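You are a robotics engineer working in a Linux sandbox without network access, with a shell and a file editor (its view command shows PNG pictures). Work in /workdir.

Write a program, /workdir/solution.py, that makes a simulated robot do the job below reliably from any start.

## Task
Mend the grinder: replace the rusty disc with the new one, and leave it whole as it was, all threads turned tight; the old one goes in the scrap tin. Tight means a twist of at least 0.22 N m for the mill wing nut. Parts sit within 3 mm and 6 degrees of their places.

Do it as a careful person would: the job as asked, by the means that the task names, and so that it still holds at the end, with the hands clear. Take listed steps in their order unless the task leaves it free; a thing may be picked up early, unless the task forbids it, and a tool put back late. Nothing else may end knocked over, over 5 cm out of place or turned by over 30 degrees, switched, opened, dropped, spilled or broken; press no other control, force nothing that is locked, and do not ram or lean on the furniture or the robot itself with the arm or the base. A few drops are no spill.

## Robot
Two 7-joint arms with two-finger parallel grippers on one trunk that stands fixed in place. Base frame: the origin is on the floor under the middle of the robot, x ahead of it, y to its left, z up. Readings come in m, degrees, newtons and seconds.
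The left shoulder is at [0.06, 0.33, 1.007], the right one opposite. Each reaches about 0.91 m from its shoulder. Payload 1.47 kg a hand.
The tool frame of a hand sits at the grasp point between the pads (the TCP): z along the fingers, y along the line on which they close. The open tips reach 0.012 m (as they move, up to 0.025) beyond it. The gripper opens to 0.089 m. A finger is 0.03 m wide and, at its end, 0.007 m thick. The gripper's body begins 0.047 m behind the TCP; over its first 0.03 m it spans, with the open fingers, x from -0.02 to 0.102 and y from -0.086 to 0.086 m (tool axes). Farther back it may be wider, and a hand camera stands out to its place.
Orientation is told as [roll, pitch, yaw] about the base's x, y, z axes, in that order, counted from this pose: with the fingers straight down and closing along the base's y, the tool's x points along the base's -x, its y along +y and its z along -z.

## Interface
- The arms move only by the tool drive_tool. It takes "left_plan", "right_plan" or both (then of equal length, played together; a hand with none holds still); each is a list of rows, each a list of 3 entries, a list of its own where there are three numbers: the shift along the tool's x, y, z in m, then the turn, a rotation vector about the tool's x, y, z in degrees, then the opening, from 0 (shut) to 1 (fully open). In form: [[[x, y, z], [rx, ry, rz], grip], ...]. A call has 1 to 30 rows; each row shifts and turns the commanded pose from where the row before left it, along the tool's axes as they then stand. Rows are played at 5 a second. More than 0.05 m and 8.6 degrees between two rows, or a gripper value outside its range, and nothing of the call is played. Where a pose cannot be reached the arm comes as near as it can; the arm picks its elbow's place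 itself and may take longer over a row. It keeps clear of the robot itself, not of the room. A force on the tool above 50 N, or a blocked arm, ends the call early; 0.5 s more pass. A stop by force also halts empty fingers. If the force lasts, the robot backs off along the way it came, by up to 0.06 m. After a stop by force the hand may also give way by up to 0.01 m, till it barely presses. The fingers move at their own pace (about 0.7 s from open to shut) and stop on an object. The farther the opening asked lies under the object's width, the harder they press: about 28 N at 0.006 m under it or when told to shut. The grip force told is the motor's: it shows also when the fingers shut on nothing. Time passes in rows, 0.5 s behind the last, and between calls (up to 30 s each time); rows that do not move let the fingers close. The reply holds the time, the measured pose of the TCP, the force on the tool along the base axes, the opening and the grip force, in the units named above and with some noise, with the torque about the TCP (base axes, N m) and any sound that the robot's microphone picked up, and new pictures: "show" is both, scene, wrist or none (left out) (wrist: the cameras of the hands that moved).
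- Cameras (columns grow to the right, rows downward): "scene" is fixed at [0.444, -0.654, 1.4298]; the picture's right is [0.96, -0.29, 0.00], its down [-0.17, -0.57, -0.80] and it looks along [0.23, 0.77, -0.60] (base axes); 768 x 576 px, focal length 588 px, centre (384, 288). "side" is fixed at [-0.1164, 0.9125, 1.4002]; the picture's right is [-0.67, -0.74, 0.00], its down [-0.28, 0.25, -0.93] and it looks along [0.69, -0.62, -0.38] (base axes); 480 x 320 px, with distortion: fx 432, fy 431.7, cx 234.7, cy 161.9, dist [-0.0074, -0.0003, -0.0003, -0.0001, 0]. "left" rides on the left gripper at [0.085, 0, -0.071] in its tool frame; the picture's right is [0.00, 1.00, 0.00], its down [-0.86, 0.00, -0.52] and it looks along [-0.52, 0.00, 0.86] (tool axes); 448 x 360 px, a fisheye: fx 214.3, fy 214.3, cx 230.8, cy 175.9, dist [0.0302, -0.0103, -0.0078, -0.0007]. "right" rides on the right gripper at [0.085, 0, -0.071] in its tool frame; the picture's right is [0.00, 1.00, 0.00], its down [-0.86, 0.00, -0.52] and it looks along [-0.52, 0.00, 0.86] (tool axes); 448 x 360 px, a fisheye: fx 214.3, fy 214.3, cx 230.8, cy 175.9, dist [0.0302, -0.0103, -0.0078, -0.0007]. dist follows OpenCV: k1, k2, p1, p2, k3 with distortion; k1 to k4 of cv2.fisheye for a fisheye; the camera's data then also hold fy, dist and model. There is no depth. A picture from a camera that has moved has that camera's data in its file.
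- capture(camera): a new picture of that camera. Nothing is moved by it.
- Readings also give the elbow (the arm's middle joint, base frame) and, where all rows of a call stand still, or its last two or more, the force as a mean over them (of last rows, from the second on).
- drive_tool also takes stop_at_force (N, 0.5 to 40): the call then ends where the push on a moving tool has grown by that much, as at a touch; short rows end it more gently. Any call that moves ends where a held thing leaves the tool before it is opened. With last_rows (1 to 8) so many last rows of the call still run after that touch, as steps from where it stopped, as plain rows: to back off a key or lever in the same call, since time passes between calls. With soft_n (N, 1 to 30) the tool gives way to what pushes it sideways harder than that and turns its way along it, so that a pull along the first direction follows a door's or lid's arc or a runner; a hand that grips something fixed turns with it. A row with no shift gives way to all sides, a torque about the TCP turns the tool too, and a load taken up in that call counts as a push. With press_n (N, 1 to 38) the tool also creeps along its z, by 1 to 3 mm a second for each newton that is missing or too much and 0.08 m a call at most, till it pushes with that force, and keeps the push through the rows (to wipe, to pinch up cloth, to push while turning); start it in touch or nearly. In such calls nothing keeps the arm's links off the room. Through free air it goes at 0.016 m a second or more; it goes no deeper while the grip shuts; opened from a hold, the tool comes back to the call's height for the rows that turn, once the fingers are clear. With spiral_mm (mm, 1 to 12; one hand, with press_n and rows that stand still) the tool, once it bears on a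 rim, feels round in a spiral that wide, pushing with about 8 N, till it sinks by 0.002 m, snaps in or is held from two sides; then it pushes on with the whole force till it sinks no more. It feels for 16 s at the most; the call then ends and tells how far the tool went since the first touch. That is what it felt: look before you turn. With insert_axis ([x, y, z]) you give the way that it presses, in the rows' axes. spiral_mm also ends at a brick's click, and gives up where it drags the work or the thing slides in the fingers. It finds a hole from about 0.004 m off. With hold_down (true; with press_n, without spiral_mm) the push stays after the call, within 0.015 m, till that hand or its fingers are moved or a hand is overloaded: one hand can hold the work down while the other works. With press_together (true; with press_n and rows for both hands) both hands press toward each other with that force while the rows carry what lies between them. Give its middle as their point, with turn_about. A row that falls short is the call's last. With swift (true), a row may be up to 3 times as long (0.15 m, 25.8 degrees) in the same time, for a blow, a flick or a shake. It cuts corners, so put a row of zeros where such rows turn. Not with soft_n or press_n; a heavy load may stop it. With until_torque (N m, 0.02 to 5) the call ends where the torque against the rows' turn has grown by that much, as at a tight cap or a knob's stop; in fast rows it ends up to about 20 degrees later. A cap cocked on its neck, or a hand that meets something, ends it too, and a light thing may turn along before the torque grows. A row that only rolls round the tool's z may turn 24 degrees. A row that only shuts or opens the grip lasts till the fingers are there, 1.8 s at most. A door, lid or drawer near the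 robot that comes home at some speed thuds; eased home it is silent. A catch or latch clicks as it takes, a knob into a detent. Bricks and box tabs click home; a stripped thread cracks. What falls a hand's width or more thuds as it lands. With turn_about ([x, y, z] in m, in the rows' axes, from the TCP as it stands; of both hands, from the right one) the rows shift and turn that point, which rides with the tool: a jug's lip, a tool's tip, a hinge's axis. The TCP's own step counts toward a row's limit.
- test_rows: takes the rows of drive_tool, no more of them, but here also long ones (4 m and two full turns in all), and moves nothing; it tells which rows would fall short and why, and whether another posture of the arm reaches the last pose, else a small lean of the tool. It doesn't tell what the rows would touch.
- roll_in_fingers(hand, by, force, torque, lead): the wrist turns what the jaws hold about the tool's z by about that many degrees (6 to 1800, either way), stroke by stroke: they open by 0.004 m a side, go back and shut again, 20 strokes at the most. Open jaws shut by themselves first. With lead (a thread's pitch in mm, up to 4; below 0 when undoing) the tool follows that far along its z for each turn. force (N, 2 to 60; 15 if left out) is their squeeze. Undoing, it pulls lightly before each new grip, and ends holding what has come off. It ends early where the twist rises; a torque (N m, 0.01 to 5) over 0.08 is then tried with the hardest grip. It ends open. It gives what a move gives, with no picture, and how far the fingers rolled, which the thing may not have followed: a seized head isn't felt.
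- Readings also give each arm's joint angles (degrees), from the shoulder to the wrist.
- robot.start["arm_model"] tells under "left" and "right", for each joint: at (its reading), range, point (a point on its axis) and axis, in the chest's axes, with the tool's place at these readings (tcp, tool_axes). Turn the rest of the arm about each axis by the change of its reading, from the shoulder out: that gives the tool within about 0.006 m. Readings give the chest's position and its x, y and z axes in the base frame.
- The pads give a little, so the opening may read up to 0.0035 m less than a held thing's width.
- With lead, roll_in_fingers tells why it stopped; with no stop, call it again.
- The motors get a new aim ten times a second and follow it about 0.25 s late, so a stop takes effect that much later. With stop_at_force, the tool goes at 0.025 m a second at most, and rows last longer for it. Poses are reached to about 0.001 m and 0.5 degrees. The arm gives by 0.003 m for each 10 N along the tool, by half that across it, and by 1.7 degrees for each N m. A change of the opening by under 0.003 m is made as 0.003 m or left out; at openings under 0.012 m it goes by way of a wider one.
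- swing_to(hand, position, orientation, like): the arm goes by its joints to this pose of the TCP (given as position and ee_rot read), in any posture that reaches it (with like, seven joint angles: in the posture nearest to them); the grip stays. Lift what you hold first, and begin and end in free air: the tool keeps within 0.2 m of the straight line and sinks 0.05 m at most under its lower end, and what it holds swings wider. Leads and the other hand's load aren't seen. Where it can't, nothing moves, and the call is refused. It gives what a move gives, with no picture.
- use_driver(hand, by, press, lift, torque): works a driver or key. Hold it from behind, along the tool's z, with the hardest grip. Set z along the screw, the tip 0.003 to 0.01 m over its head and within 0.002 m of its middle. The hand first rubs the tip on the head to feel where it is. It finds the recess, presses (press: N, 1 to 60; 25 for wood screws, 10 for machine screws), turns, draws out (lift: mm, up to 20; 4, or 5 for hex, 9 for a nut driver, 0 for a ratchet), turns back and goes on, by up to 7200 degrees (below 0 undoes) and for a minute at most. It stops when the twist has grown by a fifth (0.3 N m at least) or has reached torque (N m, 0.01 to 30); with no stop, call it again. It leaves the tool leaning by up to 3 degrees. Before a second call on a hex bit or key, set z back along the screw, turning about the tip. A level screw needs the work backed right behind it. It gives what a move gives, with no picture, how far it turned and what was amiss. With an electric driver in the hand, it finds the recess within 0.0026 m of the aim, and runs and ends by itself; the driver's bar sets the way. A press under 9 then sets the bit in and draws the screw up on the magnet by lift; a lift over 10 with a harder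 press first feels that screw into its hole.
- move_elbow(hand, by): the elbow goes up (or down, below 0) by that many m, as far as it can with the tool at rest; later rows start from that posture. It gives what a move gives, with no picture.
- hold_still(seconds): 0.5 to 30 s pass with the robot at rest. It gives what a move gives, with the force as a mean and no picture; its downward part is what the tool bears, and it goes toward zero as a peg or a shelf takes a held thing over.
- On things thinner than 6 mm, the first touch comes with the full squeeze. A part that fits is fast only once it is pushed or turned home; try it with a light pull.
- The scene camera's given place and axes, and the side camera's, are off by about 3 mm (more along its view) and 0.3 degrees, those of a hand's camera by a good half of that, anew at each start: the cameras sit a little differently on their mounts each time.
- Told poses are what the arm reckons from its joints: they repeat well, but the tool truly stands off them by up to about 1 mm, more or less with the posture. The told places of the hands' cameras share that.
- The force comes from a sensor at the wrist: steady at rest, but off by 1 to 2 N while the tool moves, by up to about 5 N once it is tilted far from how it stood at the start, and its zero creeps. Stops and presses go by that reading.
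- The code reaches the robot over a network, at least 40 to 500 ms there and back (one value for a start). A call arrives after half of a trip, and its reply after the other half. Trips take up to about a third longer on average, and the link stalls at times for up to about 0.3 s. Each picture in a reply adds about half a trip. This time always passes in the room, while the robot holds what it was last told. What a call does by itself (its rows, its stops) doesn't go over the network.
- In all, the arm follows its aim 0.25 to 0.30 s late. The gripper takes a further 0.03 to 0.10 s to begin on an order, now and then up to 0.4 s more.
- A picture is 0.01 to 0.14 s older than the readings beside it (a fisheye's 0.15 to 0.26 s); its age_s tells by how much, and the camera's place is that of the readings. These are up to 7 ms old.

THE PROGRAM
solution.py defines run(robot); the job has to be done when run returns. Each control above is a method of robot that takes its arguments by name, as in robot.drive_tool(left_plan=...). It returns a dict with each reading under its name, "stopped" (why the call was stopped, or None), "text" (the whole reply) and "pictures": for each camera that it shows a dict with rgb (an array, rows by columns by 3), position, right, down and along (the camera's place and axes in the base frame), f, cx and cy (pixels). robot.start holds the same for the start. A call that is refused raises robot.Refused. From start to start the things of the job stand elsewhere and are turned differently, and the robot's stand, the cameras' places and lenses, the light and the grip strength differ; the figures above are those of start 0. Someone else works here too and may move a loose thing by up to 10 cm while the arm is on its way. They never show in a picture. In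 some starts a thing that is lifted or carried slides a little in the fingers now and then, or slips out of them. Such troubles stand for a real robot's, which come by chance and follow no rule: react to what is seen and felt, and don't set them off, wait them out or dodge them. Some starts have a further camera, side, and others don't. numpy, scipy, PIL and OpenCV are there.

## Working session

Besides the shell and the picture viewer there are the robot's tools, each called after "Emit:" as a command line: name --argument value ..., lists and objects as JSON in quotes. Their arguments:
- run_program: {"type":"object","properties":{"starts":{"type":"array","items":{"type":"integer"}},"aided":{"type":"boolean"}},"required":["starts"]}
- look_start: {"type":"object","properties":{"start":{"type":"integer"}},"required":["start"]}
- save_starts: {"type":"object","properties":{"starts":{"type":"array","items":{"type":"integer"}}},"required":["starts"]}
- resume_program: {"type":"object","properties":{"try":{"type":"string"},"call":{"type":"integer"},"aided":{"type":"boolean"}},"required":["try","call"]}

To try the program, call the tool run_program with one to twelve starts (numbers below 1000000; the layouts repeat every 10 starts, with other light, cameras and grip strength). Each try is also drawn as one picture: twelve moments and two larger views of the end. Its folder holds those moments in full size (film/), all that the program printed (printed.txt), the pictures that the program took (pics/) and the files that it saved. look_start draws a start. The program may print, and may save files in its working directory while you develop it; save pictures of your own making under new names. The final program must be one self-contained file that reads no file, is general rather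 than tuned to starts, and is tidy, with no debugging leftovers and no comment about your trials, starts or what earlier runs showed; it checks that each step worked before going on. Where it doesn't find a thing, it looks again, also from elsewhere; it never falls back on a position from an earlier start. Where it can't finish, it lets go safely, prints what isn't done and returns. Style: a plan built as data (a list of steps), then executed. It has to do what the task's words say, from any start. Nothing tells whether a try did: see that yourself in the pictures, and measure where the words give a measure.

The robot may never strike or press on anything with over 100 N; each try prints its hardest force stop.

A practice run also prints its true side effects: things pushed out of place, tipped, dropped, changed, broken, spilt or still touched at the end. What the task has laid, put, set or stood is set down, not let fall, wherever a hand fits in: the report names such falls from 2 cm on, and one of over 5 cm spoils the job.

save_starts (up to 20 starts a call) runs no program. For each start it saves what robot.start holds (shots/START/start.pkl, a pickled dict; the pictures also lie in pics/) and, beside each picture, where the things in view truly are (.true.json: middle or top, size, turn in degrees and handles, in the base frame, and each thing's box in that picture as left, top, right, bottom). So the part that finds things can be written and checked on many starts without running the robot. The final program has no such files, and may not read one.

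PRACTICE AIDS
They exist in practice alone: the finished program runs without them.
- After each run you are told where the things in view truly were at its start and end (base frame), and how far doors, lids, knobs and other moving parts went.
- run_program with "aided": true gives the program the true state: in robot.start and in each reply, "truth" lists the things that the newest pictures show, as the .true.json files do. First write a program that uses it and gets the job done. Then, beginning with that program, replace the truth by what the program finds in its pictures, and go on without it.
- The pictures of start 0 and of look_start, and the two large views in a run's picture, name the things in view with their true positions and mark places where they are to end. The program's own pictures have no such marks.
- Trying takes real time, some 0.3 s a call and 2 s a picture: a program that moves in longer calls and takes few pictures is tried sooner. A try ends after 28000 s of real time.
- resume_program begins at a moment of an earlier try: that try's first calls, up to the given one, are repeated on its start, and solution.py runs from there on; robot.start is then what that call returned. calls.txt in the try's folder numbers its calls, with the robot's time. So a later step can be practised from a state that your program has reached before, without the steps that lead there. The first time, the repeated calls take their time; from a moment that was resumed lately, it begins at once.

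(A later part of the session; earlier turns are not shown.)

```bash
cd /workdir/dev; ./build.sh final; mkdir -p src_v10; cp src/*.py src_v10/; awk 'length>120' ../solution.py | wc -l; python -m pyflakes ../solution.py 2>&1 | head; grep -n -i "open(\|pickle\|truth\|_log\|debug\|trial\|TODO\|run 0\|print(" ../solution.py; cat src/b.py src/c.py
```

```text
1754 sol.py
0
python3.13: No module named pyflakes
1749:                print(f"{words}: {setback}")
1752:            print("Not done: " + "; ".join(entry[0] for entry in PLAN[index:]))
1754:    print("The grinder is mended and the rusty disc lies in the scrap tin.")
# ---------------------------------------------------------------- shapes (mm)

def circle(r, z, x=0.0, n=32):
    a = 2 * np.pi * (np.arange(n) + 0.5) / n
    return np.stack([x + r * np.cos(a), r * np.sin(a), np.full(n, float(z))], 1)


def hexagon(flats, z):
    return circle(flats / np.sqrt(3), z, n=6)


def rounded(a, b, r, z):
    corners = circle(r, z, n=16)
    return corners + np.sign(corners) * [a - r, b - r, 0]


def box(x0, x1, y0, y1, z0, z1):
    return [np.array([[x0, y0, z], [x1, y0, z], [x1, y1, z], [x0, y1, z]], float) for z in (z0, z1)]


def along(a, b, spacing):
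    n = max(1, round(norm(b - a) / spacing))
    return a + np.outer((np.arange(n) + 0.5) / n, b - a)


class Shape:
    """Convex solids, with points on those of their edges that show well in a picture."""

    def __init__(self, spacing=1.5):
        self.spacing = spacing * MM
        self.solids, self.hulls = [], []
        self.edges = np.zeros((0, 13))  # point, direction, the normals of its two faces, whether a crease counts
        self.points = np.zeros((0, 3))

    def edge(self, a, b, normal1, normal2, crease):
        points = along(a, b, self.spacing)
        rest = np.tile(np.r_[unit(b - a), normal1, normal2, crease], (len(points), 1))
        self.edges = np.vstack([self.edges, np.hstack([points, rest])])

    def solid(self, low, high, show=""):
        """Add the hull of two outlines. show: t, b, s for the contour of top, bottom, sides; T, S for creases too."""
        low, high = low * MM, high * MM
        low2, high2 = np.roll(low, -1, 0), np.roll(high, -1, 0)
        up = unit(high.mean(0) - low.mean(0))
        sides = unit(np.cross(low2 - low, high - low))
        sides *= np.sign(((low - low.mean(0)) * sides).sum(1))[:, None]
        self.solids.append((np.vstack([sides, up, -up]), np.r_[(sides * low).sum(1), up @ high[0], -up @ low[0]]))
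        self.hulls.append(np.vstack([low, high]))
        for i, side in enumerate(sides):
            if "t" in show.lower():
                self.edge(high[i], high2[i], side, up, "T" in show)
            if "b" in show:
                self.edge(low[i], low2[i], side, -up, False)
            if "s" in show.lower():
                self.edge(low[i], high[i], side, sides[i - 1], "S" in show)
        lines = zip([*low, *high, *low], [*low2, *high2, *high])
        points = np.vstack([self.points, low, high, *(along(a, b, 8 * MM) for a, b in lines)])
        self.points = points[np.unique(np.round(points / (6 * MM)), axis=0, return_index=True)[1]]
        return self

    def hole(self, outline, face=UP):
        """Add the rim of a hole in a face."""
        for a, b in zip(outline * MM, np.roll(outline, -1, 0) * MM):
            self.edge(a, b, face, face, True)
        return self

    def hides(self, points, eye):
        """Which of the points this shape hides from the eye (both in its own frame)."""
        hidden = np.zeros(len(points), bool)
        for normals, offsets in self.solids:
            start = points @ normals.T - offsets + 0.3 * MM
            slope = (eye - points) @ normals.T
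            cross = -start / np.where(slope == 0, 1e-12, slope)
            hidden |= np.where(slope < 0, cross, 0).max(1) < np.where(slope >= 0, cross, 1).min(1)
        return hidden

    def bounds(self, pose):
        points = pose.put(np.vstack(self.hulls))
        return points.min(0), points.max(0)

    def resting(self, R):
        """The pose in which it touches the level 0, turned like this, with its middle over the origin."""
        low, high = self.bounds(Pose(R=R))
        return Pose(-np.r_[(low + high)[:2] / 2, low[2]], R)

    def gap(self, points):
        """About how near the points (in its own frame) come to this shape; below 0 inside it."""
        return min((points @ normals.T - offsets).max(1).min() for normals, offsets in self.solids)


STUD_X = 66
STUD_TOP = 142
KNOB_TOP = 152


def body_shape():
    s = Shape()
    s.solid(circle(27, 0), circle(27, 64))
    s.solid(circle(47.9, 64, n=48), circle(47.9, 67.8, n=48), "T")
    s.solid(circle(44, 70, n=48), circle(44, 79, n=48), "T")
    s.solid(hexagon(12, 79), hexagon(12, 105)).solid(hexagon(12, 105), hexagon(9.8, 106), "T")
    s.solid(*box(-70, 70, -12, 12, 58, 68))
    for x in (-STUD_X, STUD_X):
        s.solid(circle(10.7, 68, x), circle(9, 118, x), "Ts")
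        s.solid(circle(4.1, 118, x, 24), circle(4.1, STUD_TOP - 1, x, 24), "s")
        s.solid(circle(4.1, STUD_TOP - 1, x, 24), circle(3.1, STUD_TOP, x, 24), "T")
    hopper = [circle(r, y, n=40)[:, [0, 2, 1]] + [0, 0, 36.8] for r, y in ((22.8, 30), (36.7, 97))]
    s.solid(*hopper, "ts")
    s.solid(*box(-33.5, 33.5, -82.5, -73.7, 0, 55.8), "T")
    s.solid(*box(-11, 11, -124, -27, 0, 20))
    return s.solid(*box(-10.6, 10.6, -131.6, -119.4, 0, 45.7), "T")


def disc_shape():
    s = Shape()
    s.solid(circle(44, 0, n=48), circle(44, 5.3, n=48), "tb").solid(circle(44, 5.3), circle(17, 9))
    return s.solid(hexagon(28, 9), hexagon(28, 21), "TS").hole(hexagon(12.7, 21)).hole(hexagon(12.7, 0), -UP)


def cup_shape():
    s = Shape(1.0).solid(circle(13, 0), circle(13, 13.5), "tbs").solid(circle(13, 13.5), circle(10.8, 16), "t")
    return s.hole(circle(7.7, 0), -UP)


def yoke_shape():
    s = Shape()
    s.solid(*box(-79, 79, -12, 12, 0, 7.2), "tbs").solid(circle(11, 8), circle(10, 18))
    s.solid(circle(8.6, 22), circle(8.6, 32.2), "ts").solid(circle(8.6, 32.2), circle(7.2, 34), "t")
    for x in (-STUD_X, STUD_X):
        s.hole(circle(4.5, 7.2, x, 24)).hole(circle(4.5, 0, x, 24), -UP)
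    return s


def nut_shape(hub="Ts", wings="tbs", one_face=False):
    s = Shape(1.0)
    s.solid(circle(8.2, 0), circle(8.6, 11.7), hub).hole(circle(4.2, 11.7, n=24)).hole(circle(4.2, 0, n=24), -UP)
    wing = np.array([[8, 0, 2], [13.1, 0, 4.6], [18.5, 0, 11.8], [18.5, 0, 19.8], [16.2, 0, 21.6], [12, 0, 20.8],
                     [8, 0, 13.1]])
    for side in (-1, 1):
        s.solid(wing * [side, 1, 1] - [0, 2, 0], wing * [side, 1, 1] + [0, 2, 0], wings)
    if one_face:  # the other one lies down and mirrors the board
        s.edges = s.edges[s.edges[:, 1] > 0]
    return s


def lying(shape, tilt=0, roll=0, pitch=0):
    return shape, shape.resting(turn([tilt, pitch, 0]) @ turn([0, 0, roll]))


def tip_length(width):
    """How far the finger tips stand beyond the TCP at this opening."""
    return MM * np.interp(width / MM, [0, 17, 35, 45, 55, 70, 89], [24.2, 24.9, 24.4, 23.4, 21.8, 18.3, 12.1])


def corner_dip(lean):
    """How much lower a corner of the finger tips gets when the hand leans about the line on which they close."""
    a = np.radians(abs(lean))
    return MM * (15 * np.sin(a) - 24.9 * (1 - np.cos(a)))


def hand_shape(width, whole=False):
    """The gripper as its camera sees it, or the whole of it with that camera and the wrist."""
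    s, half, tip = Shape(), width / MM / 2, tip_length(width) / MM
    for side in (-1, 1):
        for x, inner, outer, back, front in ((16, -0.3, 8.5, -45, 0.5), (18, 4, 15, -45, -16), (20, 2, 38, -95, -36)):
            s.solid(*box(-x, x, side * (half + inner), side * (half + outer), tip + back, tip + front))
    span = 66 + 0.46 * half if whole else half + 42
    s.solid(*box(-21, 40, -span, span, -200, -47)).solid(*box(-46, 40, -46, 46, -200, -77))
    return s.solid(*box(40, 102, -40, 40, -200, -47)).solid(*box(-55, 55, -55, 55, -300, -200)) if whole else s


BODY, DISC, CUP, YOKE, NUT = body_shape(), disc_shape(), cup_shape(), yoke_shape(), nut_shape()
KNOB = Shape().solid(circle(8, 23), circle(8, 32))
TIN = Shape(2.5).solid(rounded(75, 65, 11, 19), rounded(75, 65, 11, 22), "t")  # its rim
LYING_NUT, UPTURNED_NUT = nut_shape("Tb", "T", one_face=True), nut_shape("b")
# The ways in which a part may lie: [(shape to look for, pose)]. The yoke and the disc may lie propped on something.
RESTS = {NUT: [lying(NUT), *(lying(LYING_NUT, 90, roll) for roll in range(-18, 19, 9)), lying(LYING_NUT, 123),
               lying(UPTURNED_NUT, 180)],
         CUP: [lying(CUP), lying(CUP, 90), lying(CUP, 180)],
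         YOKE: [lying(YOKE), lying(YOKE, 97), *(lying(YOKE, pitch=pitch) for pitch in (160, 180, 5, 11, 17, 23))],
         DISC: [lying(DISC), lying(DISC, 180),
                *(lying(DISC, tilt, roll) for tilt in (8, 17, 26) for roll in (0, 20, 40))]}


# ---------------------------------------------------------------- pictures

# log(red / green) and log(green / blue) of each material, counted from the gripper's white housing.
TINTS = {"wood": (0.20, 0.38), "dark wood": (0.29, 0.38), "tiles": (0.33, 0.55), "red": (0.85, 0.12),
         "rust": (0.44, 0.28), "steel": (0.02, 0.04), "brass": (0.25, 0.80), "blue": (-0.22, -0.19)}


def by_material(tint):
    nearest = norm(tint[:, :, None] - np.array(list(TINTS.values()))).argmin(2)
    return {material: nearest == k for k, material in enumerate(TINTS)}


class View:
    """A picture of a hand camera. mount corrects the camera's told place, in the tool's axes (mm, degrees)."""

    def __init__(self, picture, told, tool, width, mount):
        self.picture, self.told, self.tool, self.mount = picture, told, tool, mount
        self.hand = hand_shape(width)
        rgb = picture["rgb"].astype(np.float32)
        self.size = np.array(rgb.shape[1::-1])
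        r, g, b = cv2.split(cv2.GaussianBlur(rgb, (0, 0), 0.6) * np.float32(100 / rgb.mean()))
        self.colour = cv2.merge([(r + g + b) / 6, r - g, g - b])
        tint = -np.diff(np.log(cv2.GaussianBlur(rgb, (0, 0), 1.0) + 6), axis=2)
        middle = self.size[0] // 2
        self.tint = tint - np.median(tint[-22:-4, middle - 35:middle + 35], (0, 1))
        wood = self.tint[by_material(self.tint)["wood"]]  # close over the board, the housing takes on its colour
        self.materials = by_material(self.tint - (np.median(wood, 0) - TINTS["wood"] if len(wood) else 0))

    @property
    def camera(self):
        return self.told.moved(self.tool.R @ self.mount[:3] * MM, self.tool.R @ self.mount[3:])

    def bend(self, angle):
        return angle * np.polyval([*self.picture["dist"][3::-1], 1], np.minimum(angle, 1.3) ** 2)

    def project(self, points):
        camera, pic = self.camera, self.picture
        d = (points - camera.p) @ camera.R
        radius = self.bend(np.arctan2(norm(d[..., :2]), d[..., 2]))
        return unit(d[..., :2]) * radius[..., None] * (pic["f"], pic["fy"]) + (pic["cx"], pic["cy"])

    def on_level(self, pixels, z):
        """Where the rays of these pixels meet the level z."""
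        camera, pic = self.camera, self.picture
        d = (pixels - (pic["cx"], pic["cy"])) / (pic["f"], pic["fy"])
        angles = np.linspace(0, 1.5, 150)
        angle = np.interp(norm(d), self.bend(angles), angles)[:, None]
        rays = np.hstack([unit(d) * np.sin(angle), np.cos(angle)]) @ camera.R.T
        return camera.p + rays * (z - camera.p[2]) / np.minimum(rays[:, 2:], -0.05)

    def inside(self, pixels):
        return ((pixels > 6) & (pixels < self.size - 6)).all(-1) & (norm(pixels - self.size / 2) < self.size[0] / 2)

    @staticmethod
    def sample(image, pixels):
        return cv2.remap(image, pixels.astype(np.float32), None, cv2.INTER_LINEAR, borderMode=cv2.BORDER_REPLICATE)

    def covered_by(self, solids):
        """Mask of the pixels that the solids [(shape, pose)] cover."""
        mask = np.zeros(self.size[::-1], np.uint8)
        for shape, pose in solids:
            for hull in shape.hulls:
                cv2.fillConvexPoly(mask, cv2.convexHull(self.project(pose.put(hull)).round().astype(np.int32)), 1)
        return mask > 0

    def free_of(self, solids):
        """Mask of the pixels that are well clear of the hand and the solids."""
        mask = self.inside(np.indices(self.size).T) & ~self.covered_by([(self.hand, self.tool), *solids])
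        return cv2.erode(mask.astype(np.uint8, order="C"), np.ones((5, 5), np.uint8)) > 0

    def tinted(self, shape, pose, material):
        """The shares of the pixels that have this material's tint, on a shape and in a ring round it."""
        mask = self.covered_by([(shape, pose)]).astype(np.uint8)
        inner, outer = (cv2.dilate(mask, np.ones((k, k), np.uint8)) for k in (5, 13))
        return [(self.materials[material] & area).sum() / max(area.sum(), 1) for area in (mask > 0, outer > inner)]

    def plain(self, material):
        """Mask of the larger areas with this tint; of steel only the smooth ones, without the grooved plate."""
        contrast = cv2.morphologyEx(np.log(self.colour[..., 0] + 1), cv2.MORPH_GRADIENT, None)
        mask = (self.materials[material] & ((contrast < 0.14) | (material != "steel"))).astype(np.uint8)
        mask = cv2.morphologyEx(mask, cv2.MORPH_OPEN, np.ones((5, 5), np.uint8))
        return cv2.morphologyEx(mask, cv2.MORPH_CLOSE, np.ones((7, 7), np.uint8))

    def smooth(self, points, solids):
        """Whether a surface shows along this line of points, and is about as bright at each as at the next."""
        points = points[self.in_sight(points, solids)]
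        if len(points) < 40:
            return False
        brightness = self.sample(self.colour, self.project(points)[None])[0, :, 0]
        return np.median(np.abs(np.diff(np.log(brightness)))) < 0.033

    def patches(self, material, z, others=(), thin=3, bridge=3):
        """Patches of a material's tint, taken to lie at the level z: [(pose, length, width)], largest first.

        Streaks under thin pixels wide are dropped, and gaps of up to bridge pixels are closed.
        """
        mask = (self.materials[material] & self.free_of(others)).astype(np.uint8)
        mask = cv2.morphologyEx(mask, cv2.MORPH_OPEN, np.ones((thin, thin), np.uint8))
        mask = cv2.morphologyEx(mask, cv2.MORPH_CLOSE, np.ones((bridge, bridge), np.uint8))
        found = []
        outlines = cv2.findContours(mask, cv2.RETR_EXTERNAL, cv2.CHAIN_APPROX_NONE)[0]
        for outline in sorted(outlines, key=cv2.contourArea, reverse=True):
            if cv2.contourArea(outline) >= 12:
                centre, (a, b), yaw = cv2.minAreaRect(self.on_level(outline[:, 0], z)[:, :2].astype(np.float32))
                found.append((Pose((*centre, z), yaw=yaw if a > b else yaw + 90), max(a, b), min(a, b)))
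        return found

    def in_sight(self, points, solids):
        """Which of the points are in the picture, and behind neither the hand nor these solids."""
        seen, eye = self.inside(self.project(points)), self.camera.p
        for shape, pose in ((self.hand, self.tool), *solids):
            back = pose.inverse()
            seen[seen] = ~shape.hides(back.put(points[seen]), back.put(eye))
        return seen

    def edges(self, shape, pose, others=()):
        """The shape's edge points that show here: their indices, and their normals in the picture."""
        e = shape.edges
        sight = pose.inverse().put(self.camera.p) - e[:, :3]
        front1, front2 = (sight * e[:, 6:9]).sum(1) > 0, (sight * e[:, 9:12]).sum(1) > 0
        index = np.flatnonzero((front1 != front2) | (front1 & (e[:, 12] > 0)))
        points = pose.put(e[index, :3])
        tangent = self.project(points + MM * e[index, 3:6] @ pose.R.T) - self.project(points)
        seen = self.in_sight(points, [(shape, pose), *others]) & (norm(tangent) > 0.12)
        return index[seen], unit(tangent[seen, ::-1] * (1, -1))

    def nearest_edge(self, pixels, normals, reach):
        """The best colour edge within reach (pixels) along each normal: its place and its strength."""
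        steps = np.arange(-reach - 1.5, reach + 1.51, 0.5)
        across = pixels[:, None] + steps[:, None] * normals[:, None]
        tangent = (normals[:, ::-1] * (1, -1))[:, None]
        profile = sum(self.sample(self.colour, across + k * tangent) for k in (-1, 0, 1)) / 3
        slope = norm(profile[:, 4:] - profile[:, :-4])
        left, mid, right, steps = slope[:, :-2], slope[:, 1:-1], slope[:, 2:], steps[3:-3]
        worth = np.where((mid >= left) & (mid > right), mid * np.exp(-(steps / reach) ** 2), 0)
        best = (np.arange(len(pixels)), worth.argmax(1))
        peak = np.maximum(2 * mid[best] - left[best] - right[best], 1e-6)
        offset = steps[best[1]] + np.clip(0.25 * (right[best] - left[best]) / peak, -0.25, 0.25)
        return pixels + offset[:, None] * normals, np.where(worth[best] > 0, mid[best], 0)

    def match(self, shape, poses, shifts, others=()):
        """Of all these poses with all these shifts, the one whose edges show best."""
        best, best_score = poses[0], 0.0
        for pose in poses:
            index, normals = self.edges(shape, pose, others)
            if len(index) >= 10:
                stride = 1 + len(index) // 160
                index, normals = index[::stride], normals[::stride]
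                pixels = self.project(pose.put(shape.edges[index, :3]) + shifts[:, None])
                slope = norm(self.sample(self.colour, pixels + normals) - self.sample(self.colour, pixels - normals))
                scores = (slope / (slope + 12)).sum(1) / (len(index) + 8)
                if scores.max() > best_score:
                    best, best_score = pose.moved(shifts[scores.argmax()]), scores.max()
        return best


# How far a fit may move a pose or the camera's mount: x, y, z in mm, then the turns about them; 0 holds it.
LEVEL = (20, 20, 0, 0, 0, 20)
NEAR_LEVEL = (20, 20, 2, 0, 0, 20)
ANY_HEIGHT = (20, 20, 20, 0, 0, 20)
PROPPED = (20, 20, 3, 5, 5, 20)
ANY_WAY = (10, 10, 10, 10, 10, 10)
RIGID = (0, 0, 0, 0, 0, 0)
MOUNT_PLAY = (2, 2, 0, 0.2, 0.2, 0.2)
FAR_REACHES = (8, 6, 4, 3, 2, 2)  # how far a fit looks for edges, in pixels, round by round


def fit(views, shapes, pose, play=LEVEL, others=(), reaches=(4, 3, 2, 2), mount_play=RIGID, axes=np.eye(3)):
    """Move a pose till the edges of the shapes [(shape, place in that pose)] lie on those in the views.

    Gives the pose and the share of its edge points that were met. The camera's mount is corrected in place.
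    """
    spread = np.array([*play, *mount_play], float)
    free = np.flatnonzero(spread)
    mount, first_mount = views[0].mount, views[0].mount.copy()
    x, share = np.zeros(12), 0.0

    def place(x):
        mount[:] = first_mount + x[6:]
        return pose.moved(axes @ x[:3] * MM, axes @ x[3:6])

    def misfit(x):
        now = place(x)
        return np.concatenate([((v.project(now.put(p)) - goal) * n).sum(1) for v, p, n, goal, _ in found])

    for reach in reaches:
        now, found = place(x), []
        solids = [(shape, now * at) for shape, at in shapes]
        for view in views:
            for k, (shape, at) in enumerate(shapes):
                index, normals = view.edges(*solids[k], [*solids[:k], *solids[k + 1:], *others])
                if len(index):
                    points = at.put(shape.edges[index, :3])
                    goal, strength = view.nearest_edge(view.project(now.put(points)), normals, reach)
                    found.append((view, points, normals, goal, strength))
        if sum(len(f[1]) for f in found) < 15:
            return place(0 * x), 0.0
        strength = np.concatenate([f[4] for f in found])
        trust = 0.3 * strength ** 2 / (strength ** 2 + 10 ** 2)
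        error = misfit(x)
        slopes = np.stack([(misfit(x + 0.05 * np.eye(12)[i]) - error) / 0.05 for i in free], 1)
        step = np.zeros(len(free))
        for _ in range(8):
            weight = trust / (1 + ((error + slopes @ step) / (0.3 * reach)) ** 2) ** 2
            normal = slopes.T @ (weight[:, None] * slopes) + np.diag(spread[free] ** -2.0)
            step = -np.linalg.solve(normal, slopes.T @ (weight * error) + x[free] / spread[free] ** 2)
        x[free] += step
        share = float(np.mean((np.abs(error + slopes @ step) < 1) & (strength > 5)))
    return place(x), share


def fit_one(view, shape, pose, play=LEVEL, others=(), **options):
    return fit([view], [(shape, Pose())], pose, play, others, **options)


def fit_outline(views, shape, material, start):
    """A few rough poses, at any angle and some way from the start, in which a shape fills its tint in all views.

    Scatters a swarm of poses, keeps the best of them and scatters these, less widely each time.
    """
    rng, count, middle = np.random.default_rng(0), 400, shape.points.mean(0)
    points, evidence = shape.points[::2] - middle, []
    surroundings = Shape().solid(circle(90, -20), circle(90, 20)), Pose(start.p)
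    for view in views:
        area, free = view.plain(material), view.free_of([])
        outline = np.argwhere((cv2.dilate(area, None) > area) & free & view.covered_by([surroundings]))[::12, ::-1]
        evidence.append((view, cv2.distanceTransform((free > area).astype(np.uint8), cv2.DIST_L2, 3), outline))
    p, R = start.p, Rotation.from_rotvec(rng.uniform(0, 2 * np.pi, (count, 1)) * UP) * Rotation.from_matrix(start.R)
    for spread in np.geomspace(1, 0.04, 16):
        p = p + 0.018 * spread * rng.normal(size=(count, 3))
        R = Rotation.from_rotvec(0.3 * spread * rng.normal(size=(count, 3))) * R
        cost, limit = 1000.0 * (R.as_matrix()[:, 2, 2] < -0.3), 6 + 20 * spread
        for view, distance, outline in evidence:
            pixels = view.project(points @ R.inv().as_matrix() + p[:, None])
            cost += np.minimum(view.sample(distance, pixels), limit).mean(1)
            cost += sum(np.minimum(norm(pixels - pixel).min(1), limit) for pixel in outline) / 30
        best = np.repeat(np.argsort(cost)[:count // 20], 20)
        p, R = p[best], R[best]
    nudges = [Pose(3 * MM * rng.normal() * UP, turn(rng.normal(size=3) * (5, 5, 0))) for _ in range(9)]
    return [Pose(p[0], R[0].as_matrix()) * nudge * Pose(-middle, yaw=20 * k * (shape is DISC))
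            for k, nudge in enumerate(nudges)]


def turned(pose, angles):
    return [pose.moved(rotvec=(0, 0, angle)) for angle in angles]


def board_outline(view, grinder, others):
    """The outline of the pale board that the grinder stands on."""
    pixels = np.indices(view.size).T
    distance = norm(view.on_level(pixels.reshape(-1, 2), grinder.p[2]) - grinder.p).reshape(pixels.shape[:2])
    red, yellow = cv2.split(cv2.GaussianBlur(view.tint, (0, 0), 1.5))
    wood = view.free_of(others) & (yellow > 0.2) & (yellow < 0.55) & (distance < 0.7)
    hue, around = red / np.maximum(yellow, 0.2), wood & (distance < 0.14)
    pale = (wood & (hue < np.median(hue[around]) + 0.1)).astype(np.uint8)
    count, labels = cv2.connectedComponents(cv2.morphologyEx(pale, cv2.MORPH_OPEN, np.ones((9, 9), np.uint8)))
    touching = np.flatnonzero(np.bincount(labels[around], minlength=count)[1:] > 0.01 * around.sum()) + 1
    if not len(touching):
        return None
    return cv2.convexHull(view.on_level(pixels[np.isin(labels, touching)], grinder.p[2])[:, :2].astype(np.float32))
```

Emit:
run_program --starts '[162,163,164,165,166,167,168,169,170,171,172,173]' --aided false

```text
start 162: the program ran to its end; ended at 739 s after 415 calls; force stops 0; side effects: none; picture: runs/056_start162/film.png
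truly, at the start (base frame, m): spare corn grinder middle [0.702, 0.37, 0.801], turned -134.0 degrees; fixed grinding ring middle [0.715, 0.358, 0.804], turned -134.0 degrees; new disc middle [0.747, 0.114, 0.74], turned 61.0 degrees; brass thrust cup middle [0.715, 0.358, 0.838], turned -134.0 degrees; red mill yoke middle [0.715, 0.358, 0.865], turned -134.0 degrees; mill wing nut middle [0.76, 0.406, 0.867], turned -134.0 degrees; mill wing nut middle [0.669, 0.31, 0.867], turned -134.0 degrees; rusty disc middle [0.715, 0.358, 0.819], turned -134.0 degrees; scrap tin top [0.765, -0.104, 0.734], turned -89.0 degrees
truly, at the end (base frame, m): spare corn grinder middle [0.688, 0.367, 0.801], turned -134.0 degrees; fixed grinding ring middle [0.7, 0.356, 0.804], turned -131.0 degrees; new disc middle [0.7, 0.355, 0.819], turned 48.0 degrees; brass thrust cup middle [0.7, 0.355, 0.838], turned 169.0 degrees; red mill yoke middle [0.7, 0.356, 0.865], turned -134.0 degrees; mill wing nut middle [0.746, 0.403, 0.867], turned 25.0 degrees; mill wing nut middle [0.654, 0.308, 0.867], turned 26.0 degrees; rusty disc middle [0.764, -0.105, 0.744], turned 168.0 degrees; scrap tin top [0.765, -0.104, 0.734], turned -89.0 degrees
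The grinder is mended and the rusty disc lies in the scrap tin.

start 163: the program ran to its end; ended at 405 s after 193 calls; force stops 0; side effects: mill yoke is still touched; picture: runs/056_start163/film.png
truly, at the start (base frame, m): spare corn grinder middle [0.723, 0.168, 0.801], turned -64.0 degrees; fixed grinding ring middle [0.738, 0.176, 0.804], turned -64.0 degrees; new disc middle [0.578, -0.026, 0.74], turned 106.0 degrees; brass thrust cup middle [0.738, 0.176, 0.838], turned -64.0 degrees; red mill yoke middle [0.738, 0.176, 0.865], turned -64.0 degrees; mill wing nut middle [0.709, 0.235, 0.867], turned -64.0 degrees; mill wing nut middle [0.768, 0.117, 0.867], turned -64.0 degrees; rusty disc middle [0.738, 0.176, 0.819], turned -64.0 degrees; scrap tin top [0.703, -0.248, 0.734], turned -92.0 degrees
truly, at the end (base frame, m): spare corn grinder middle [0.675, 0.182, 0.801], turned -63.0 degrees; fixed grinding ring middle [0.691, 0.19, 0.804], turned -63.0 degrees; new disc middle [0.578, -0.026, 0.74], turned 106.0 degrees; brass thrust cup middle [0.692, 0.19, 0.838], turned -63.0 degrees; red mill yoke middle [0.381, 0.38, 1.023], turned -15.0 degrees; mill wing nut middle [0.601, 0.439, 0.741], turned -78.0 degrees; mill wing nut middle [0.682, 0.34, 0.741], turned 92.0 degrees; rusty disc middle [0.691, 0.19, 0.819], turned -63.0 degrees; scrap tin top [0.703, -0.248, 0.734], turned -92.0 degrees
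take off the yoke: the yoke didn't meet the board
take off the yoke: the yoke didn't meet the board
take off the yoke: the yoke didn't meet the board
take off the yoke: the yoke didn't meet the board
take off the yoke: the yoke didn't meet the board
Not done: take off the yoke; take off the thrust cup; take off the rusty disc; put on the new disc; put on the thrust cup; put on the yoke; screw the first wing nut tight; screw the second wing nut tight; put the rusty disc in the scrap tin; slide the grinder back to its place; take the hands clear

start 164: the program ran to its end; ended at 154 s after 83 calls; force stops 0; side effects: mill nut0 is still touched; picture: runs/056_start164/film.png
truly, at the start (base frame, m): spare corn grinder middle [0.701, 0.199, 0.801], turned -114.0 degrees; fixed grinding ring middle [0.718, 0.192, 0.804], turned -114.0 degrees; new disc middle [0.619, -0.052, 0.74], turned -179.0 degrees; brass thrust cup middle [0.718, 0.192, 0.838], turned -114.0 degrees; red mill yoke middle [0.718, 0.192, 0.865], turned -114.0 degrees; mill wing nut middle [0.744, 0.253, 0.867], turned -114.0 degrees; mill wing nut middle [0.691, 0.132, 0.867], turned -114.0 degrees; rusty disc middle [0.718, 0.192, 0.819], turned -114.0 degrees; scrap tin top [0.741, -0.302, 0.734], turned -90.0 degrees
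truly, at the end (base frame, m): spare corn grinder middle [0.701, 0.2, 0.801], turned -113.0 degrees; fixed grinding ring middle [0.717, 0.193, 0.804], turned -113.0 degrees; new disc middle [0.619, -0.052, 0.74], turned -179.0 degrees; brass thrust cup middle [0.717, 0.193, 0.838], turned -113.0 degrees; red mill yoke middle [0.717, 0.193, 0.865], turned -113.0 degrees; mill wing nut middle [0.669, 0.383, 0.909], turned -69.0 degrees; mill wing nut middle [0.691, 0.132, 0.867], turned -113.0 degrees; rusty disc middle [0.717, 0.193, 0.819], turned -113.0 degrees; scrap tin top [0.741, -0.302, 0.734], turned -90.0 degrees; mill board middle [0.719, 0.043, 0.725], turned -90.0 degrees; holed lolly plate middle [0.797, 0.263, 0.542], turned -90.0 degrees
take off the first wing nut: the left arm met something on its way
take off the first wing nut: the left arm met something on its way
take off the first wing nut: the left arm met something on its way
take off the first wing nut: the left arm met something on its way
take off the first wing nut: the left arm met something on its way
Not done: take off the first wing nut; take off the second wing nut; take off the yoke; take off the thrust cup; take off the rusty disc; put on the new disc; put on the thrust cup; put on the yoke; screw the first wing nut tight; screw the second wing nut tight; put the rusty disc in the scrap tin; slide the grinder back to its place; take the hands clear

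start 165: the program ran to its end; ended at 759 s after 411 calls; force stops 0; side effects: none; picture: runs/056_start165/film.png
truly, at the start (base frame, m): spare corn grinder middle [0.726, 0.387, 0.801], turned -76.0 degrees; fixed grinding ring middle [0.743, 0.392, 0.804], turned -76.0 degrees; new disc middle [0.584, 0.177, 0.74], turned -142.0 degrees; brass thrust cup middle [0.743, 0.392, 0.838], turned -76.0 degrees; red mill yoke middle [0.743, 0.392, 0.865], turned -76.0 degrees; mill wing nut middle [0.727, 0.456, 0.867], turned -76.0 degrees; mill wing nut middle [0.759, 0.328, 0.867], turned -76.0 degrees; rusty disc middle [0.743, 0.392, 0.819], turned -76.0 degrees; scrap tin top [0.712, 0.009, 0.734], turned -94.0 degrees
truly, at the end (base frame, m): spare corn grinder middle [0.723, 0.387, 0.801], turned -76.0 degrees; fixed grinding ring middle [0.74, 0.391, 0.804], turned -76.0 degrees; new disc middle [0.74, 0.391, 0.819], turned -136.0 degrees; brass thrust cup middle [0.74, 0.392, 0.838], turned -67.0 degrees; red mill yoke middle [0.74, 0.39, 0.865], turned -76.0 degrees; mill wing nut middle [0.724, 0.455, 0.867], turned -100.0 degrees; mill wing nut middle [0.756, 0.327, 0.867], turned -103.0 degrees; rusty disc middle [0.707, 0.011, 0.744], turned -116.0 degrees; scrap tin top [0.712, 0.009, 0.734], turned -94.0 degrees
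The grinder is mended and the rusty disc lies in the scrap tin.

start 166: the program ran to its end; ended at 756 s after 412 calls; force stops 0; side effects: none; picture: runs/056_start166/film.png
truly, at the start (base frame, m): spare corn grinder middle [0.704, 0.237, 0.801], turned -111.0 degrees; fixed grinding ring middle [0.72, 0.231, 0.804], turned -111.0 degrees; new disc middle [0.744, 0.036, 0.74], turned 157.0 degrees; brass thrust cup middle [0.72, 0.231, 0.838], turned -111.0 degrees; red mill yoke middle [0.72, 0.231, 0.865], turned -111.0 degrees; mill wing nut middle [0.744, 0.293, 0.867], turned -111.0 degrees; mill wing nut middle [0.696, 0.17, 0.867], turned -111.0 degrees; rusty disc middle [0.72, 0.231, 0.819], turned -111.0 degrees; scrap tin top [0.723, -0.183, 0.734], turned -89.0 degrees; fridge door middle [0.413, 0.994, 0.933], turned to 0.0 degrees (shut 0.0, open 120.0)
truly, at the end (base frame, m): spare corn grinder middle [0.703, 0.238, 0.801], turned -111.0 degrees; fixed grinding ring middle [0.72, 0.231, 0.804], turned -111.0 degrees; new disc middle [0.719, 0.231, 0.819], turned -171.0 degrees; brass thrust cup middle [0.719, 0.23, 0.838], turned -22.0 degrees; red mill yoke middle [0.719, 0.23, 0.865], turned -112.0 degrees; mill wing nut middle [0.744, 0.293, 0.867], turned 45.0 degrees; mill wing nut middle [0.696, 0.17, 0.867], turned -135.0 degrees; rusty disc middle [0.721, -0.181, 0.744], turned -137.0 degrees; scrap tin top [0.723, -0.183, 0.734], turned -89.0 degrees
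truly, parts that move: fridge door turns from 0 (shut) to 120 (open) degrees: 0 at the start, 0 to 0 on the way, 0 at the end
The grinder is mended and the rusty disc lies in the scrap tin.

start 167: the program ran to its end; ended at 814 s after 420 calls; force stops 0; side effects: none; picture: runs/056_start167/film.png
truly, at the start (base frame, m): spare corn grinder middle [0.728, 0.316, 0.801], turned -113.0 degrees; fixed grinding ring middle [0.744, 0.31, 0.804], turned -113.0 degrees; new disc middle [0.612, -0.011, 0.74], turned 27.0 degrees; brass thrust cup middle [0.744, 0.31, 0.838], turned -113.0 degrees; red mill yoke middle [0.744, 0.31, 0.865], turned -113.0 degrees; mill wing nut middle [0.77, 0.37, 0.867], turned -113.0 degrees; mill wing nut middle [0.717, 0.249, 0.867], turned -113.0 degrees; rusty disc middle [0.744, 0.31, 0.819], turned -113.0 degrees; scrap tin top [0.767, -0.143, 0.734], turned -85.0 degrees; scrap tin middle [0.767, -0.143, 0.741], turned -85.0 degrees
truly, at the end (base frame, m): spare corn grinder middle [0.726, 0.316, 0.801], turned -113.0 degrees; fixed grinding ring middle [0.743, 0.309, 0.804], turned -113.0 degrees; new disc middle [0.742, 0.31, 0.819], turned 7.0 degrees; brass thrust cup middle [0.742, 0.31, 0.838], turned -140.0 degrees; red mill yoke middle [0.742, 0.309, 0.865], turned -113.0 degrees; mill wing nut middle [0.769, 0.37, 0.867], turned -136.0 degrees; mill wing nut middle [0.716, 0.249, 0.867], turned 42.0 degrees; rusty disc middle [0.764, -0.144, 0.744], turned -135.0 degrees; scrap tin top [0.767, -0.143, 0.734], turned -85.0 degrees
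The grinder is mended and the rusty disc lies in the scrap tin.

start 168: the program ran to its end; ended at 1183 s after 668 calls; force stops 0; side effects: none; picture: runs/056_start168/film.png
truly, at the start (base frame, m): spare corn grinder middle [0.707, 0.141, 0.801], turned -95.0 degrees; fixed grinding ring middle [0.725, 0.139, 0.804], turned -95.0 degrees; new disc middle [0.715, -0.042, 0.74], turned 176.0 degrees; brass thrust cup middle [0.725, 0.139, 0.838], turned -95.0 degrees; red mill yoke middle [0.725, 0.139, 0.865], turned -95.0 degrees; mill wing nut middle [0.731, 0.205, 0.867], turned -95.0 degrees; mill wing nut middle [0.719, 0.073, 0.867], turned -95.0 degrees; rusty disc middle [0.725, 0.139, 0.819], turned -95.0 degrees; scrap tin top [0.734, -0.172, 0.734], turned -92.0 degrees
truly, at the end (base frame, m): spare corn grinder middle [0.681, 0.148, 0.801], turned -86.0 degrees; fixed grinding ring middle [0.698, 0.149, 0.804], turned -86.0 degrees; new disc middle [0.699, 0.149, 0.819], turned -146.0 degrees; brass thrust cup middle [0.698, 0.149, 0.838], turned -109.0 degrees; red mill yoke middle [0.699, 0.148, 0.865], turned -86.0 degrees; mill wing nut middle [0.693, 0.215, 0.867], turned 70.0 degrees; mill wing nut middle [0.703, 0.083, 0.867], turned 72.0 degrees; rusty disc middle [0.631, -0.059, 0.74], turned -64.0 degrees; scrap tin top [0.734, -0.172, 0.734], turned -92.0 degrees
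put the rusty disc in the scrap tin: the scrap tin doesn't keep its place
put the rusty disc in the scrap tin: the scrap tin doesn't keep its place
put the rusty disc in the scrap tin: the scrap tin doesn't keep its place
put the rusty disc in the scrap tin: the scrap tin doesn't keep its place
put the rusty disc in the scrap tin: the scrap tin doesn't keep its place
Not done: put the rusty disc in the scrap tin; slide the grinder back to its place; take the hands clear

start 169: the program ran to its end; ended at 924 s after 434 calls; force stops 0; side effects: none; picture: runs/056_start169/film.png
truly, at the start (base frame, m): spare corn grinder middle [0.727, 0.278, 0.801], turned -68.0 degrees; fixed grinding ring middle [0.744, 0.285, 0.804], turned -68.0 degrees; new disc middle [0.576, 0.098, 0.74], turned 75.0 degrees; brass thrust cup middle [0.744, 0.285, 0.838], turned -68.0 degrees; red mill yoke middle [0.744, 0.285, 0.865], turned -68.0 degrees; mill wing nut middle [0.719, 0.346, 0.867], turned -68.0 degrees; mill wing nut middle [0.768, 0.223, 0.867], turned -68.0 degrees; rusty disc middle [0.744, 0.285, 0.819], turned -68.0 degrees; scrap tin top [0.711, -0.015, 0.734], turned -7.0 degrees
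truly, at the end (base frame, m): spare corn grinder middle [0.726, 0.276, 0.801], turned -68.0 degrees; fixed grinding ring middle [0.743, 0.283, 0.804], turned -68.0 degrees; new disc middle [0.742, 0.283, 0.819], turned 112.0 degrees; brass thrust cup middle [0.742, 0.283, 0.838], turned -28.0 degrees; red mill yoke middle [0.741, 0.283, 0.865], turned -69.0 degrees; mill wing nut middle [0.718, 0.344, 0.867], turned -87.0 degrees; mill wing nut middle [0.767, 0.222, 0.867], turned -96.0 degrees; rusty disc middle [0.705, -0.012, 0.744], turned -118.0 degrees; scrap tin top [0.711, -0.015, 0.734], turned -7.0 degrees
take off the thrust cup: the thrust cup slipped out of the fingers
screw the second wing nut tight: the second wing nut slipped out of the fingers
The grinder is mended and the rusty disc lies in the scrap tin.

start 170: the program ran to its end; ended at 740 s after 406 calls; force stops 0; side effects: none; picture: runs/056_start170/film.png
truly, at the start (base frame, m): spare corn grinder middle [0.694, 0.257, 0.801], turned -51.0 degrees; fixed grinding ring middle [0.708, 0.268, 0.804], turned -51.0 degrees; new disc middle [0.628, 0.059, 0.74], turned 76.0 degrees; brass thrust cup middle [0.708, 0.268, 0.838], turned -51.0 degrees; red mill yoke middle [0.708, 0.268, 0.865], turned -51.0 degrees; mill wing nut middle [0.667, 0.319, 0.867], turned -51.0 degrees; mill wing nut middle [0.749, 0.216, 0.867], turned -51.0 degrees; rusty disc middle [0.708, 0.268, 0.819], turned -51.0 degrees; scrap tin top [0.72, -0.203, 0.734], turned -92.0 degrees; fridge door middle [0.413, 0.944, 0.933], turned to 0.0 degrees (shut 0.0, open 120.0)
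truly, at the end (base frame, m): spare corn grinder middle [0.686, 0.259, 0.801], turned -51.0 degrees; fixed grinding ring middle [0.7, 0.27, 0.804], turned -51.0 degrees; new disc middle [0.699, 0.27, 0.819], turned 128.0 degrees; brass thrust cup middle [0.699, 0.27, 0.838], turned 17.0 degrees; red mill yoke middle [0.7, 0.27, 0.865], turned -51.0 degrees; mill wing nut middle [0.659, 0.321, 0.867], turned -78.0 degrees; mill wing nut middle [0.741, 0.218, 0.867], turned -77.0 degrees; rusty disc middle [0.716, -0.206, 0.744], turned -79.0 degrees; scrap tin top [0.72, -0.203, 0.734], turned -92.0 degrees
truly, parts that move: fridge door turns from 0 (shut) to 120 (open) degrees: 0 at the start, 0 to 0 on the way, 0 at the end
The grinder is mended and the rusty disc lies in the scrap tin.

start 171: the program ran to its end; ended at 722 s after 393 calls; force stops 0; side effects: none; picture: runs/056_start171/film.png
truly, at the start (base frame, m): spare corn grinder middle [0.711, 0.262, 0.801], turned -85.0 degrees; fixed grinding ring middle [0.728, 0.264, 0.804], turned -85.0 degrees; new disc middle [0.671, 0.034, 0.74], turned -174.0 degrees; brass thrust cup middle [0.728, 0.264, 0.838], turned -85.0 degrees; red mill yoke middle [0.728, 0.264, 0.865], turned -85.0 degrees; mill wing nut middle [0.722, 0.329, 0.867], turned -85.0 degrees; mill wing nut middle [0.734, 0.198, 0.867], turned -85.0 degrees; rusty disc middle [0.728, 0.264, 0.819], turned -85.0 degrees; scrap tin top [0.682, -0.128, 0.734], turned 149.0 degrees
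truly, at the end (base frame, m): spare corn grinder middle [0.712, 0.262, 0.801], turned -85.0 degrees; fixed grinding ring middle [0.73, 0.264, 0.804], turned -85.0 degrees; new disc middle [0.728, 0.263, 0.819], turned -145.0 degrees; brass thrust cup middle [0.729, 0.264, 0.838], turned -70.0 degrees; red mill yoke middle [0.73, 0.263, 0.865], turned -85.0 degrees; mill wing nut middle [0.723, 0.329, 0.867], turned -108.0 degrees; mill wing nut middle [0.735, 0.198, 0.867], turned -108.0 degrees; rusty disc middle [0.676, -0.128, 0.744], turned -132.0 degrees; scrap tin top [0.682, -0.128, 0.734], turned 149.0 degrees
The grinder is mended and the rusty disc lies in the scrap tin.

start 172: the program ran to its end; ended at 867 s after 411 calls; force stops 0; side effects: none; picture: runs/056_start172/film.png
truly, at the start (base frame, m): spare corn grinder middle [0.702, 0.37, 0.801], turned -134.0 degrees; fixed grinding ring middle [0.715, 0.358, 0.804], turned -134.0 degrees; new disc middle [0.747, 0.114, 0.74], turned 61.0 degrees; brass thrust cup middle [0.715, 0.358, 0.838], turned -134.0 degrees; red mill yoke middle [0.715, 0.358, 0.865], turned -134.0 degrees; mill wing nut middle [0.76, 0.406, 0.867], turned -134.0 degrees; mill wing nut middle [0.669, 0.31, 0.867], turned -134.0 degrees; rusty disc middle [0.715, 0.358, 0.819], turned -134.0 degrees; scrap tin top [0.765, -0.104, 0.734], turned -89.0 degrees
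truly, at the end (base frame, m): spare corn grinder middle [0.688, 0.37, 0.801], turned -134.0 degrees; fixed grinding ring middle [0.7, 0.358, 0.804], turned -134.0 degrees; new disc middle [0.701, 0.359, 0.819], turned 47.0 degrees; brass thrust cup middle [0.701, 0.359, 0.838], turned 96.0 degrees; red mill yoke middle [0.7, 0.359, 0.865], turned -134.0 degrees; mill wing nut middle [0.746, 0.406, 0.867], turned 22.0 degrees; mill wing nut middle [0.655, 0.31, 0.867], turned 13.0 degrees; rusty disc middle [0.761, -0.107, 0.744], turned 168.0 degrees; scrap tin top [0.765, -0.104, 0.734], turned -89.0 degrees
The grinder is mended and the rusty disc lies in the scrap tin.

start 173: the program ran to its end; ended at 884 s after 459 calls; force stops 0; side effects: none; picture: runs/056_start173/film.png
truly, at the start (base frame, m): spare corn grinder middle [0.723, 0.168, 0.801], turned -64.0 degrees; fixed grinding ring middle [0.738, 0.176, 0.804], turned -64.0 degrees; new disc middle [0.578, -0.026, 0.74], turned 106.0 degrees; brass thrust cup middle [0.738, 0.176, 0.838], turned -64.0 degrees; red mill yoke middle [0.738, 0.176, 0.865], turned -64.0 degrees; mill wing nut middle [0.709, 0.235, 0.867], turned -64.0 degrees; mill wing nut middle [0.768, 0.117, 0.867], turned -64.0 degrees; rusty disc middle [0.738, 0.176, 0.819], turned -64.0 degrees; scrap tin top [0.703, -0.248, 0.734], turned -92.0 degrees; fridge door middle [0.413, 0.994, 0.933], turned to 0.0 degrees (shut 0.0, open 120.0)
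truly, at the end (base frame, m): spare corn grinder middle [0.721, 0.167, 0.801], turned -64.0 degrees; fixed grinding ring middle [0.737, 0.174, 0.804], turned -64.0 degrees; new disc middle [0.737, 0.175, 0.819], turned 176.0 degrees; brass thrust cup middle [0.736, 0.175, 0.838], turned -18.0 degrees; red mill yoke middle [0.737, 0.176, 0.865], turned -64.0 degrees; mill wing nut middle [0.708, 0.234, 0.867], turned -91.0 degrees; mill wing nut middle [0.765, 0.115, 0.867], turned 94.0 degrees; rusty disc middle [0.694, -0.25, 0.744], turned -83.0 degrees; scrap tin top [0.703, -0.248, 0.734], turned -92.0 degrees
truly, parts that move: fridge door turns from 0 (shut) to 120 (open) degrees: 0 at the start, 0 to 0 on the way, 0 at the end
screw the first wing nut tight: the first wing nut slipped out of the fingers
The grinder is mended and the rusty disc lies in the scrap tin.
```

```bash
cd /workdir; cat dev/fv.py; cat dev/f2.py | head -40; for s in 163 164 168; do echo == $s; ls runs/056_start$s; ls runs/056_start$s/pics | grep png | tr '\n' ' '; done; cat runs/056_start164/calls.txt | tail -30
```

```text
# views of a final-build run, from its saved pictures
from dv2 import *
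import json,sol
from dv2 import _start
from PIL import Image
_r=R();_r.start=_start
def fresh(): return Job(_r)
def pic(run,k,j,width=0.046):
    b=f'/workdir/runs/{run}/pics/{k:03d}_left';p=json.load(open(b+'.json'));p['rgb']=np.array(Image.open(b+'.png').convert('RGB'))
    told=camera_of(p);return View(p,told,told*j.left.tool_in_camera,width,j.left.mount)
def setup(run,k0,ks,bare):
    j=fresh();v=pic(run,k0,j,.089);assert j.spot_grinder(v);j.board=board_outline(v,j.grinder,j.solids())
    V=[pic(run,k,j,.089) for k in ks]
    for v in (V[0],V[2],V[1]): j.sight_grinder(v,.012)
    j.grinder,sh=fit(V,j.assembly(),j.grinder,ANY_HEIGHT,(),FAR_REACHES,MOUNT_PLAY);j.home=j.grinder
    for p in j.parts.values(): p.mounted=False;p.lost=True
    assert j.sight_grinder(pic(run,bare,j,.01),.06);return j
def P(p): return f'{(p.p*1e3).round(1)} y{p.yaw:.0f} t{p.tilt:.0f}'
import sys,re
L=open(f'/workdir/runs/{sys.argv[1]}/log.txt').read().split('\n');best=None
for x in L:
    if 'sight_caught' in x:
        sh=float(re.search(r'share (\S+)',x)[1])
        if not best or sh>best[0]: best=(sh,re.sub(r'moved \[.*?\]|    fit \S+','',x))
        continue
    if best: print('   caught',best[1]);best=None
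    if x.startswith(('DROP','!!!')): print(x[:130])
    elif 'jaws<take' in x or 'slide_grinder n1 ' in x and 'jaws' in x or 'limit' in x: print('  ',re.sub(r' e\[.*?\]\[.*?\]|play<','',x)[:130])
== 163
calls.txt
film
film.png
pics
printed.txt
solution.py
000_left.png 000_right.png 000_scene.png 000_side.png 004_left.png 006_left.png 009_left.png 012_left.png 018_left.png 028_left.png 031_left.png 121_left.png 126_left.png 129_left.png 195_left.png 200_left.png 203_left.png 209_left.png 214_left.png 219_left.png 224_left.png 228_left.png == 164
calls.txt
film
film.png
pics
printed.txt
solution.py
000_left.png 000_right.png 000_scene.png 000_side.png 004_left.png 008_right.png 012_left.png 014_left.png 017_left.png 023_left.png == 168
calls.txt
film
film.png
pics
printed.txt
solution.py
000_left.png 000_right.png 000_scene.png 000_side.png 004_left.png 006_left.png 009_left.png 011_left.png 018_left.png 027_left.png 030_left.png 112_left.png 118_left.png 121_left.png 199_left.png 205_left.png 207_left.png 209_left.png 212_left.png 214_left.png 220_left.png 226_left.png 228_left.png 234_left.png 240_left.png 242_left.png 249_left.png 254_left.png 256_left.png 259_left.png 265_left.png 270_left.png 273_left.png 279_left.png 284_left.png 286_left.png 293_left.png 298_left.png 300_left.png 307_left.png 313_left.png 384_left.png 386_left.png 393_left.png 399_left.png 468_left.png 472_right.png 479_right.png 481_right.png 483_right.png 485_right.png 487_right.png 489_right.png 491_right.png 493_right.png 495_right.png 497_right.png 499_right.png 501_right.png 503_right.png 505_right.png 508_right.png 510_right.png 512_right.png 514_right.png 516_right.png 518_right.png 520_right.png 522_right.png 524_right.png 526_right.png 528_right.png 530_right.png 532_right.png 534_right.png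 537_right.png 539_right.png 541_right.png 543_right.png 545_right.png 547_right.png 549_right.png 551_right.png 553_right.png 555_right.png 557_right.png 559_right.png 561_right.png 563_right.png 565_right.png 568_right.png 570_right.png 572_right.png 574_right.png 576_right.png 578_right.png 580_right.png 582_right.png 584_right.png 586_right.png 588_right.png 590_right.png 592_right.png 594_right.png 596_right.png 598_right.png 601_right.png 603_right.png 605_right.png 607_right.png 609_right.png 611_right.png 613_right.png 615_right.png 617_right.png 619_right.png 621_right.png 623_right.png 625_right.png 627_right.png 629_right.png 631_right.png 633_right.png 636_right.png 638_right.png 640_right.png 642_right.png 644_right.png 646_right.png 648_right.png 650_right.png 652_right.png 654_right.png 656_right.png 658_right.png 660_right.png 662_right.png 664_right.png 666_right.png 668_right.png 671_right.png 673_right.png 675_right.png 677_right.png 679_right.png 681_right.png 683_right.png 685_right.png 687_right.png 689_right.png 691_right.png 693_right.png 695_right.png 697_right.png 699_right.png 701_right.png 703_right.png 705_right.png 707_right.png 710_right.png 712_right.png 714_right.png 716_right.png 718_right.png 720_right.png 722_right.png 727_right.png 54 102.8 s drive_tool
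55 104.2 s drive_tool
56 106.8 s drive_tool
57 108.0 s drive_tool
58 110.8 s drive_tool
59 112.1 s drive_tool
60 114.5 s drive_tool
61 115.7 s drive_tool
62 118.5 s drive_tool
63 119.7 s drive_tool
64 121.9 s drive_tool
65 123.5 s drive_tool
66 124.7 s drive_tool
67 127.3 s drive_tool
68 128.5 s drive_tool
69 130.7 s drive_tool
70 132.1 s drive_tool
71 133.3 s drive_tool
72 135.9 s drive_tool
73 137.1 s drive_tool
74 139.5 s drive_tool
75 141.1 s drive_tool
76 142.3 s drive_tool
77 145.8 s drive_tool
78 147.2 s drive_tool
79 148.5 s drive_tool
80 150.0 s drive_tool
81 151.4 s drive_tool
82 152.8 s drive_tool
83 153.9 s drive_tool
```

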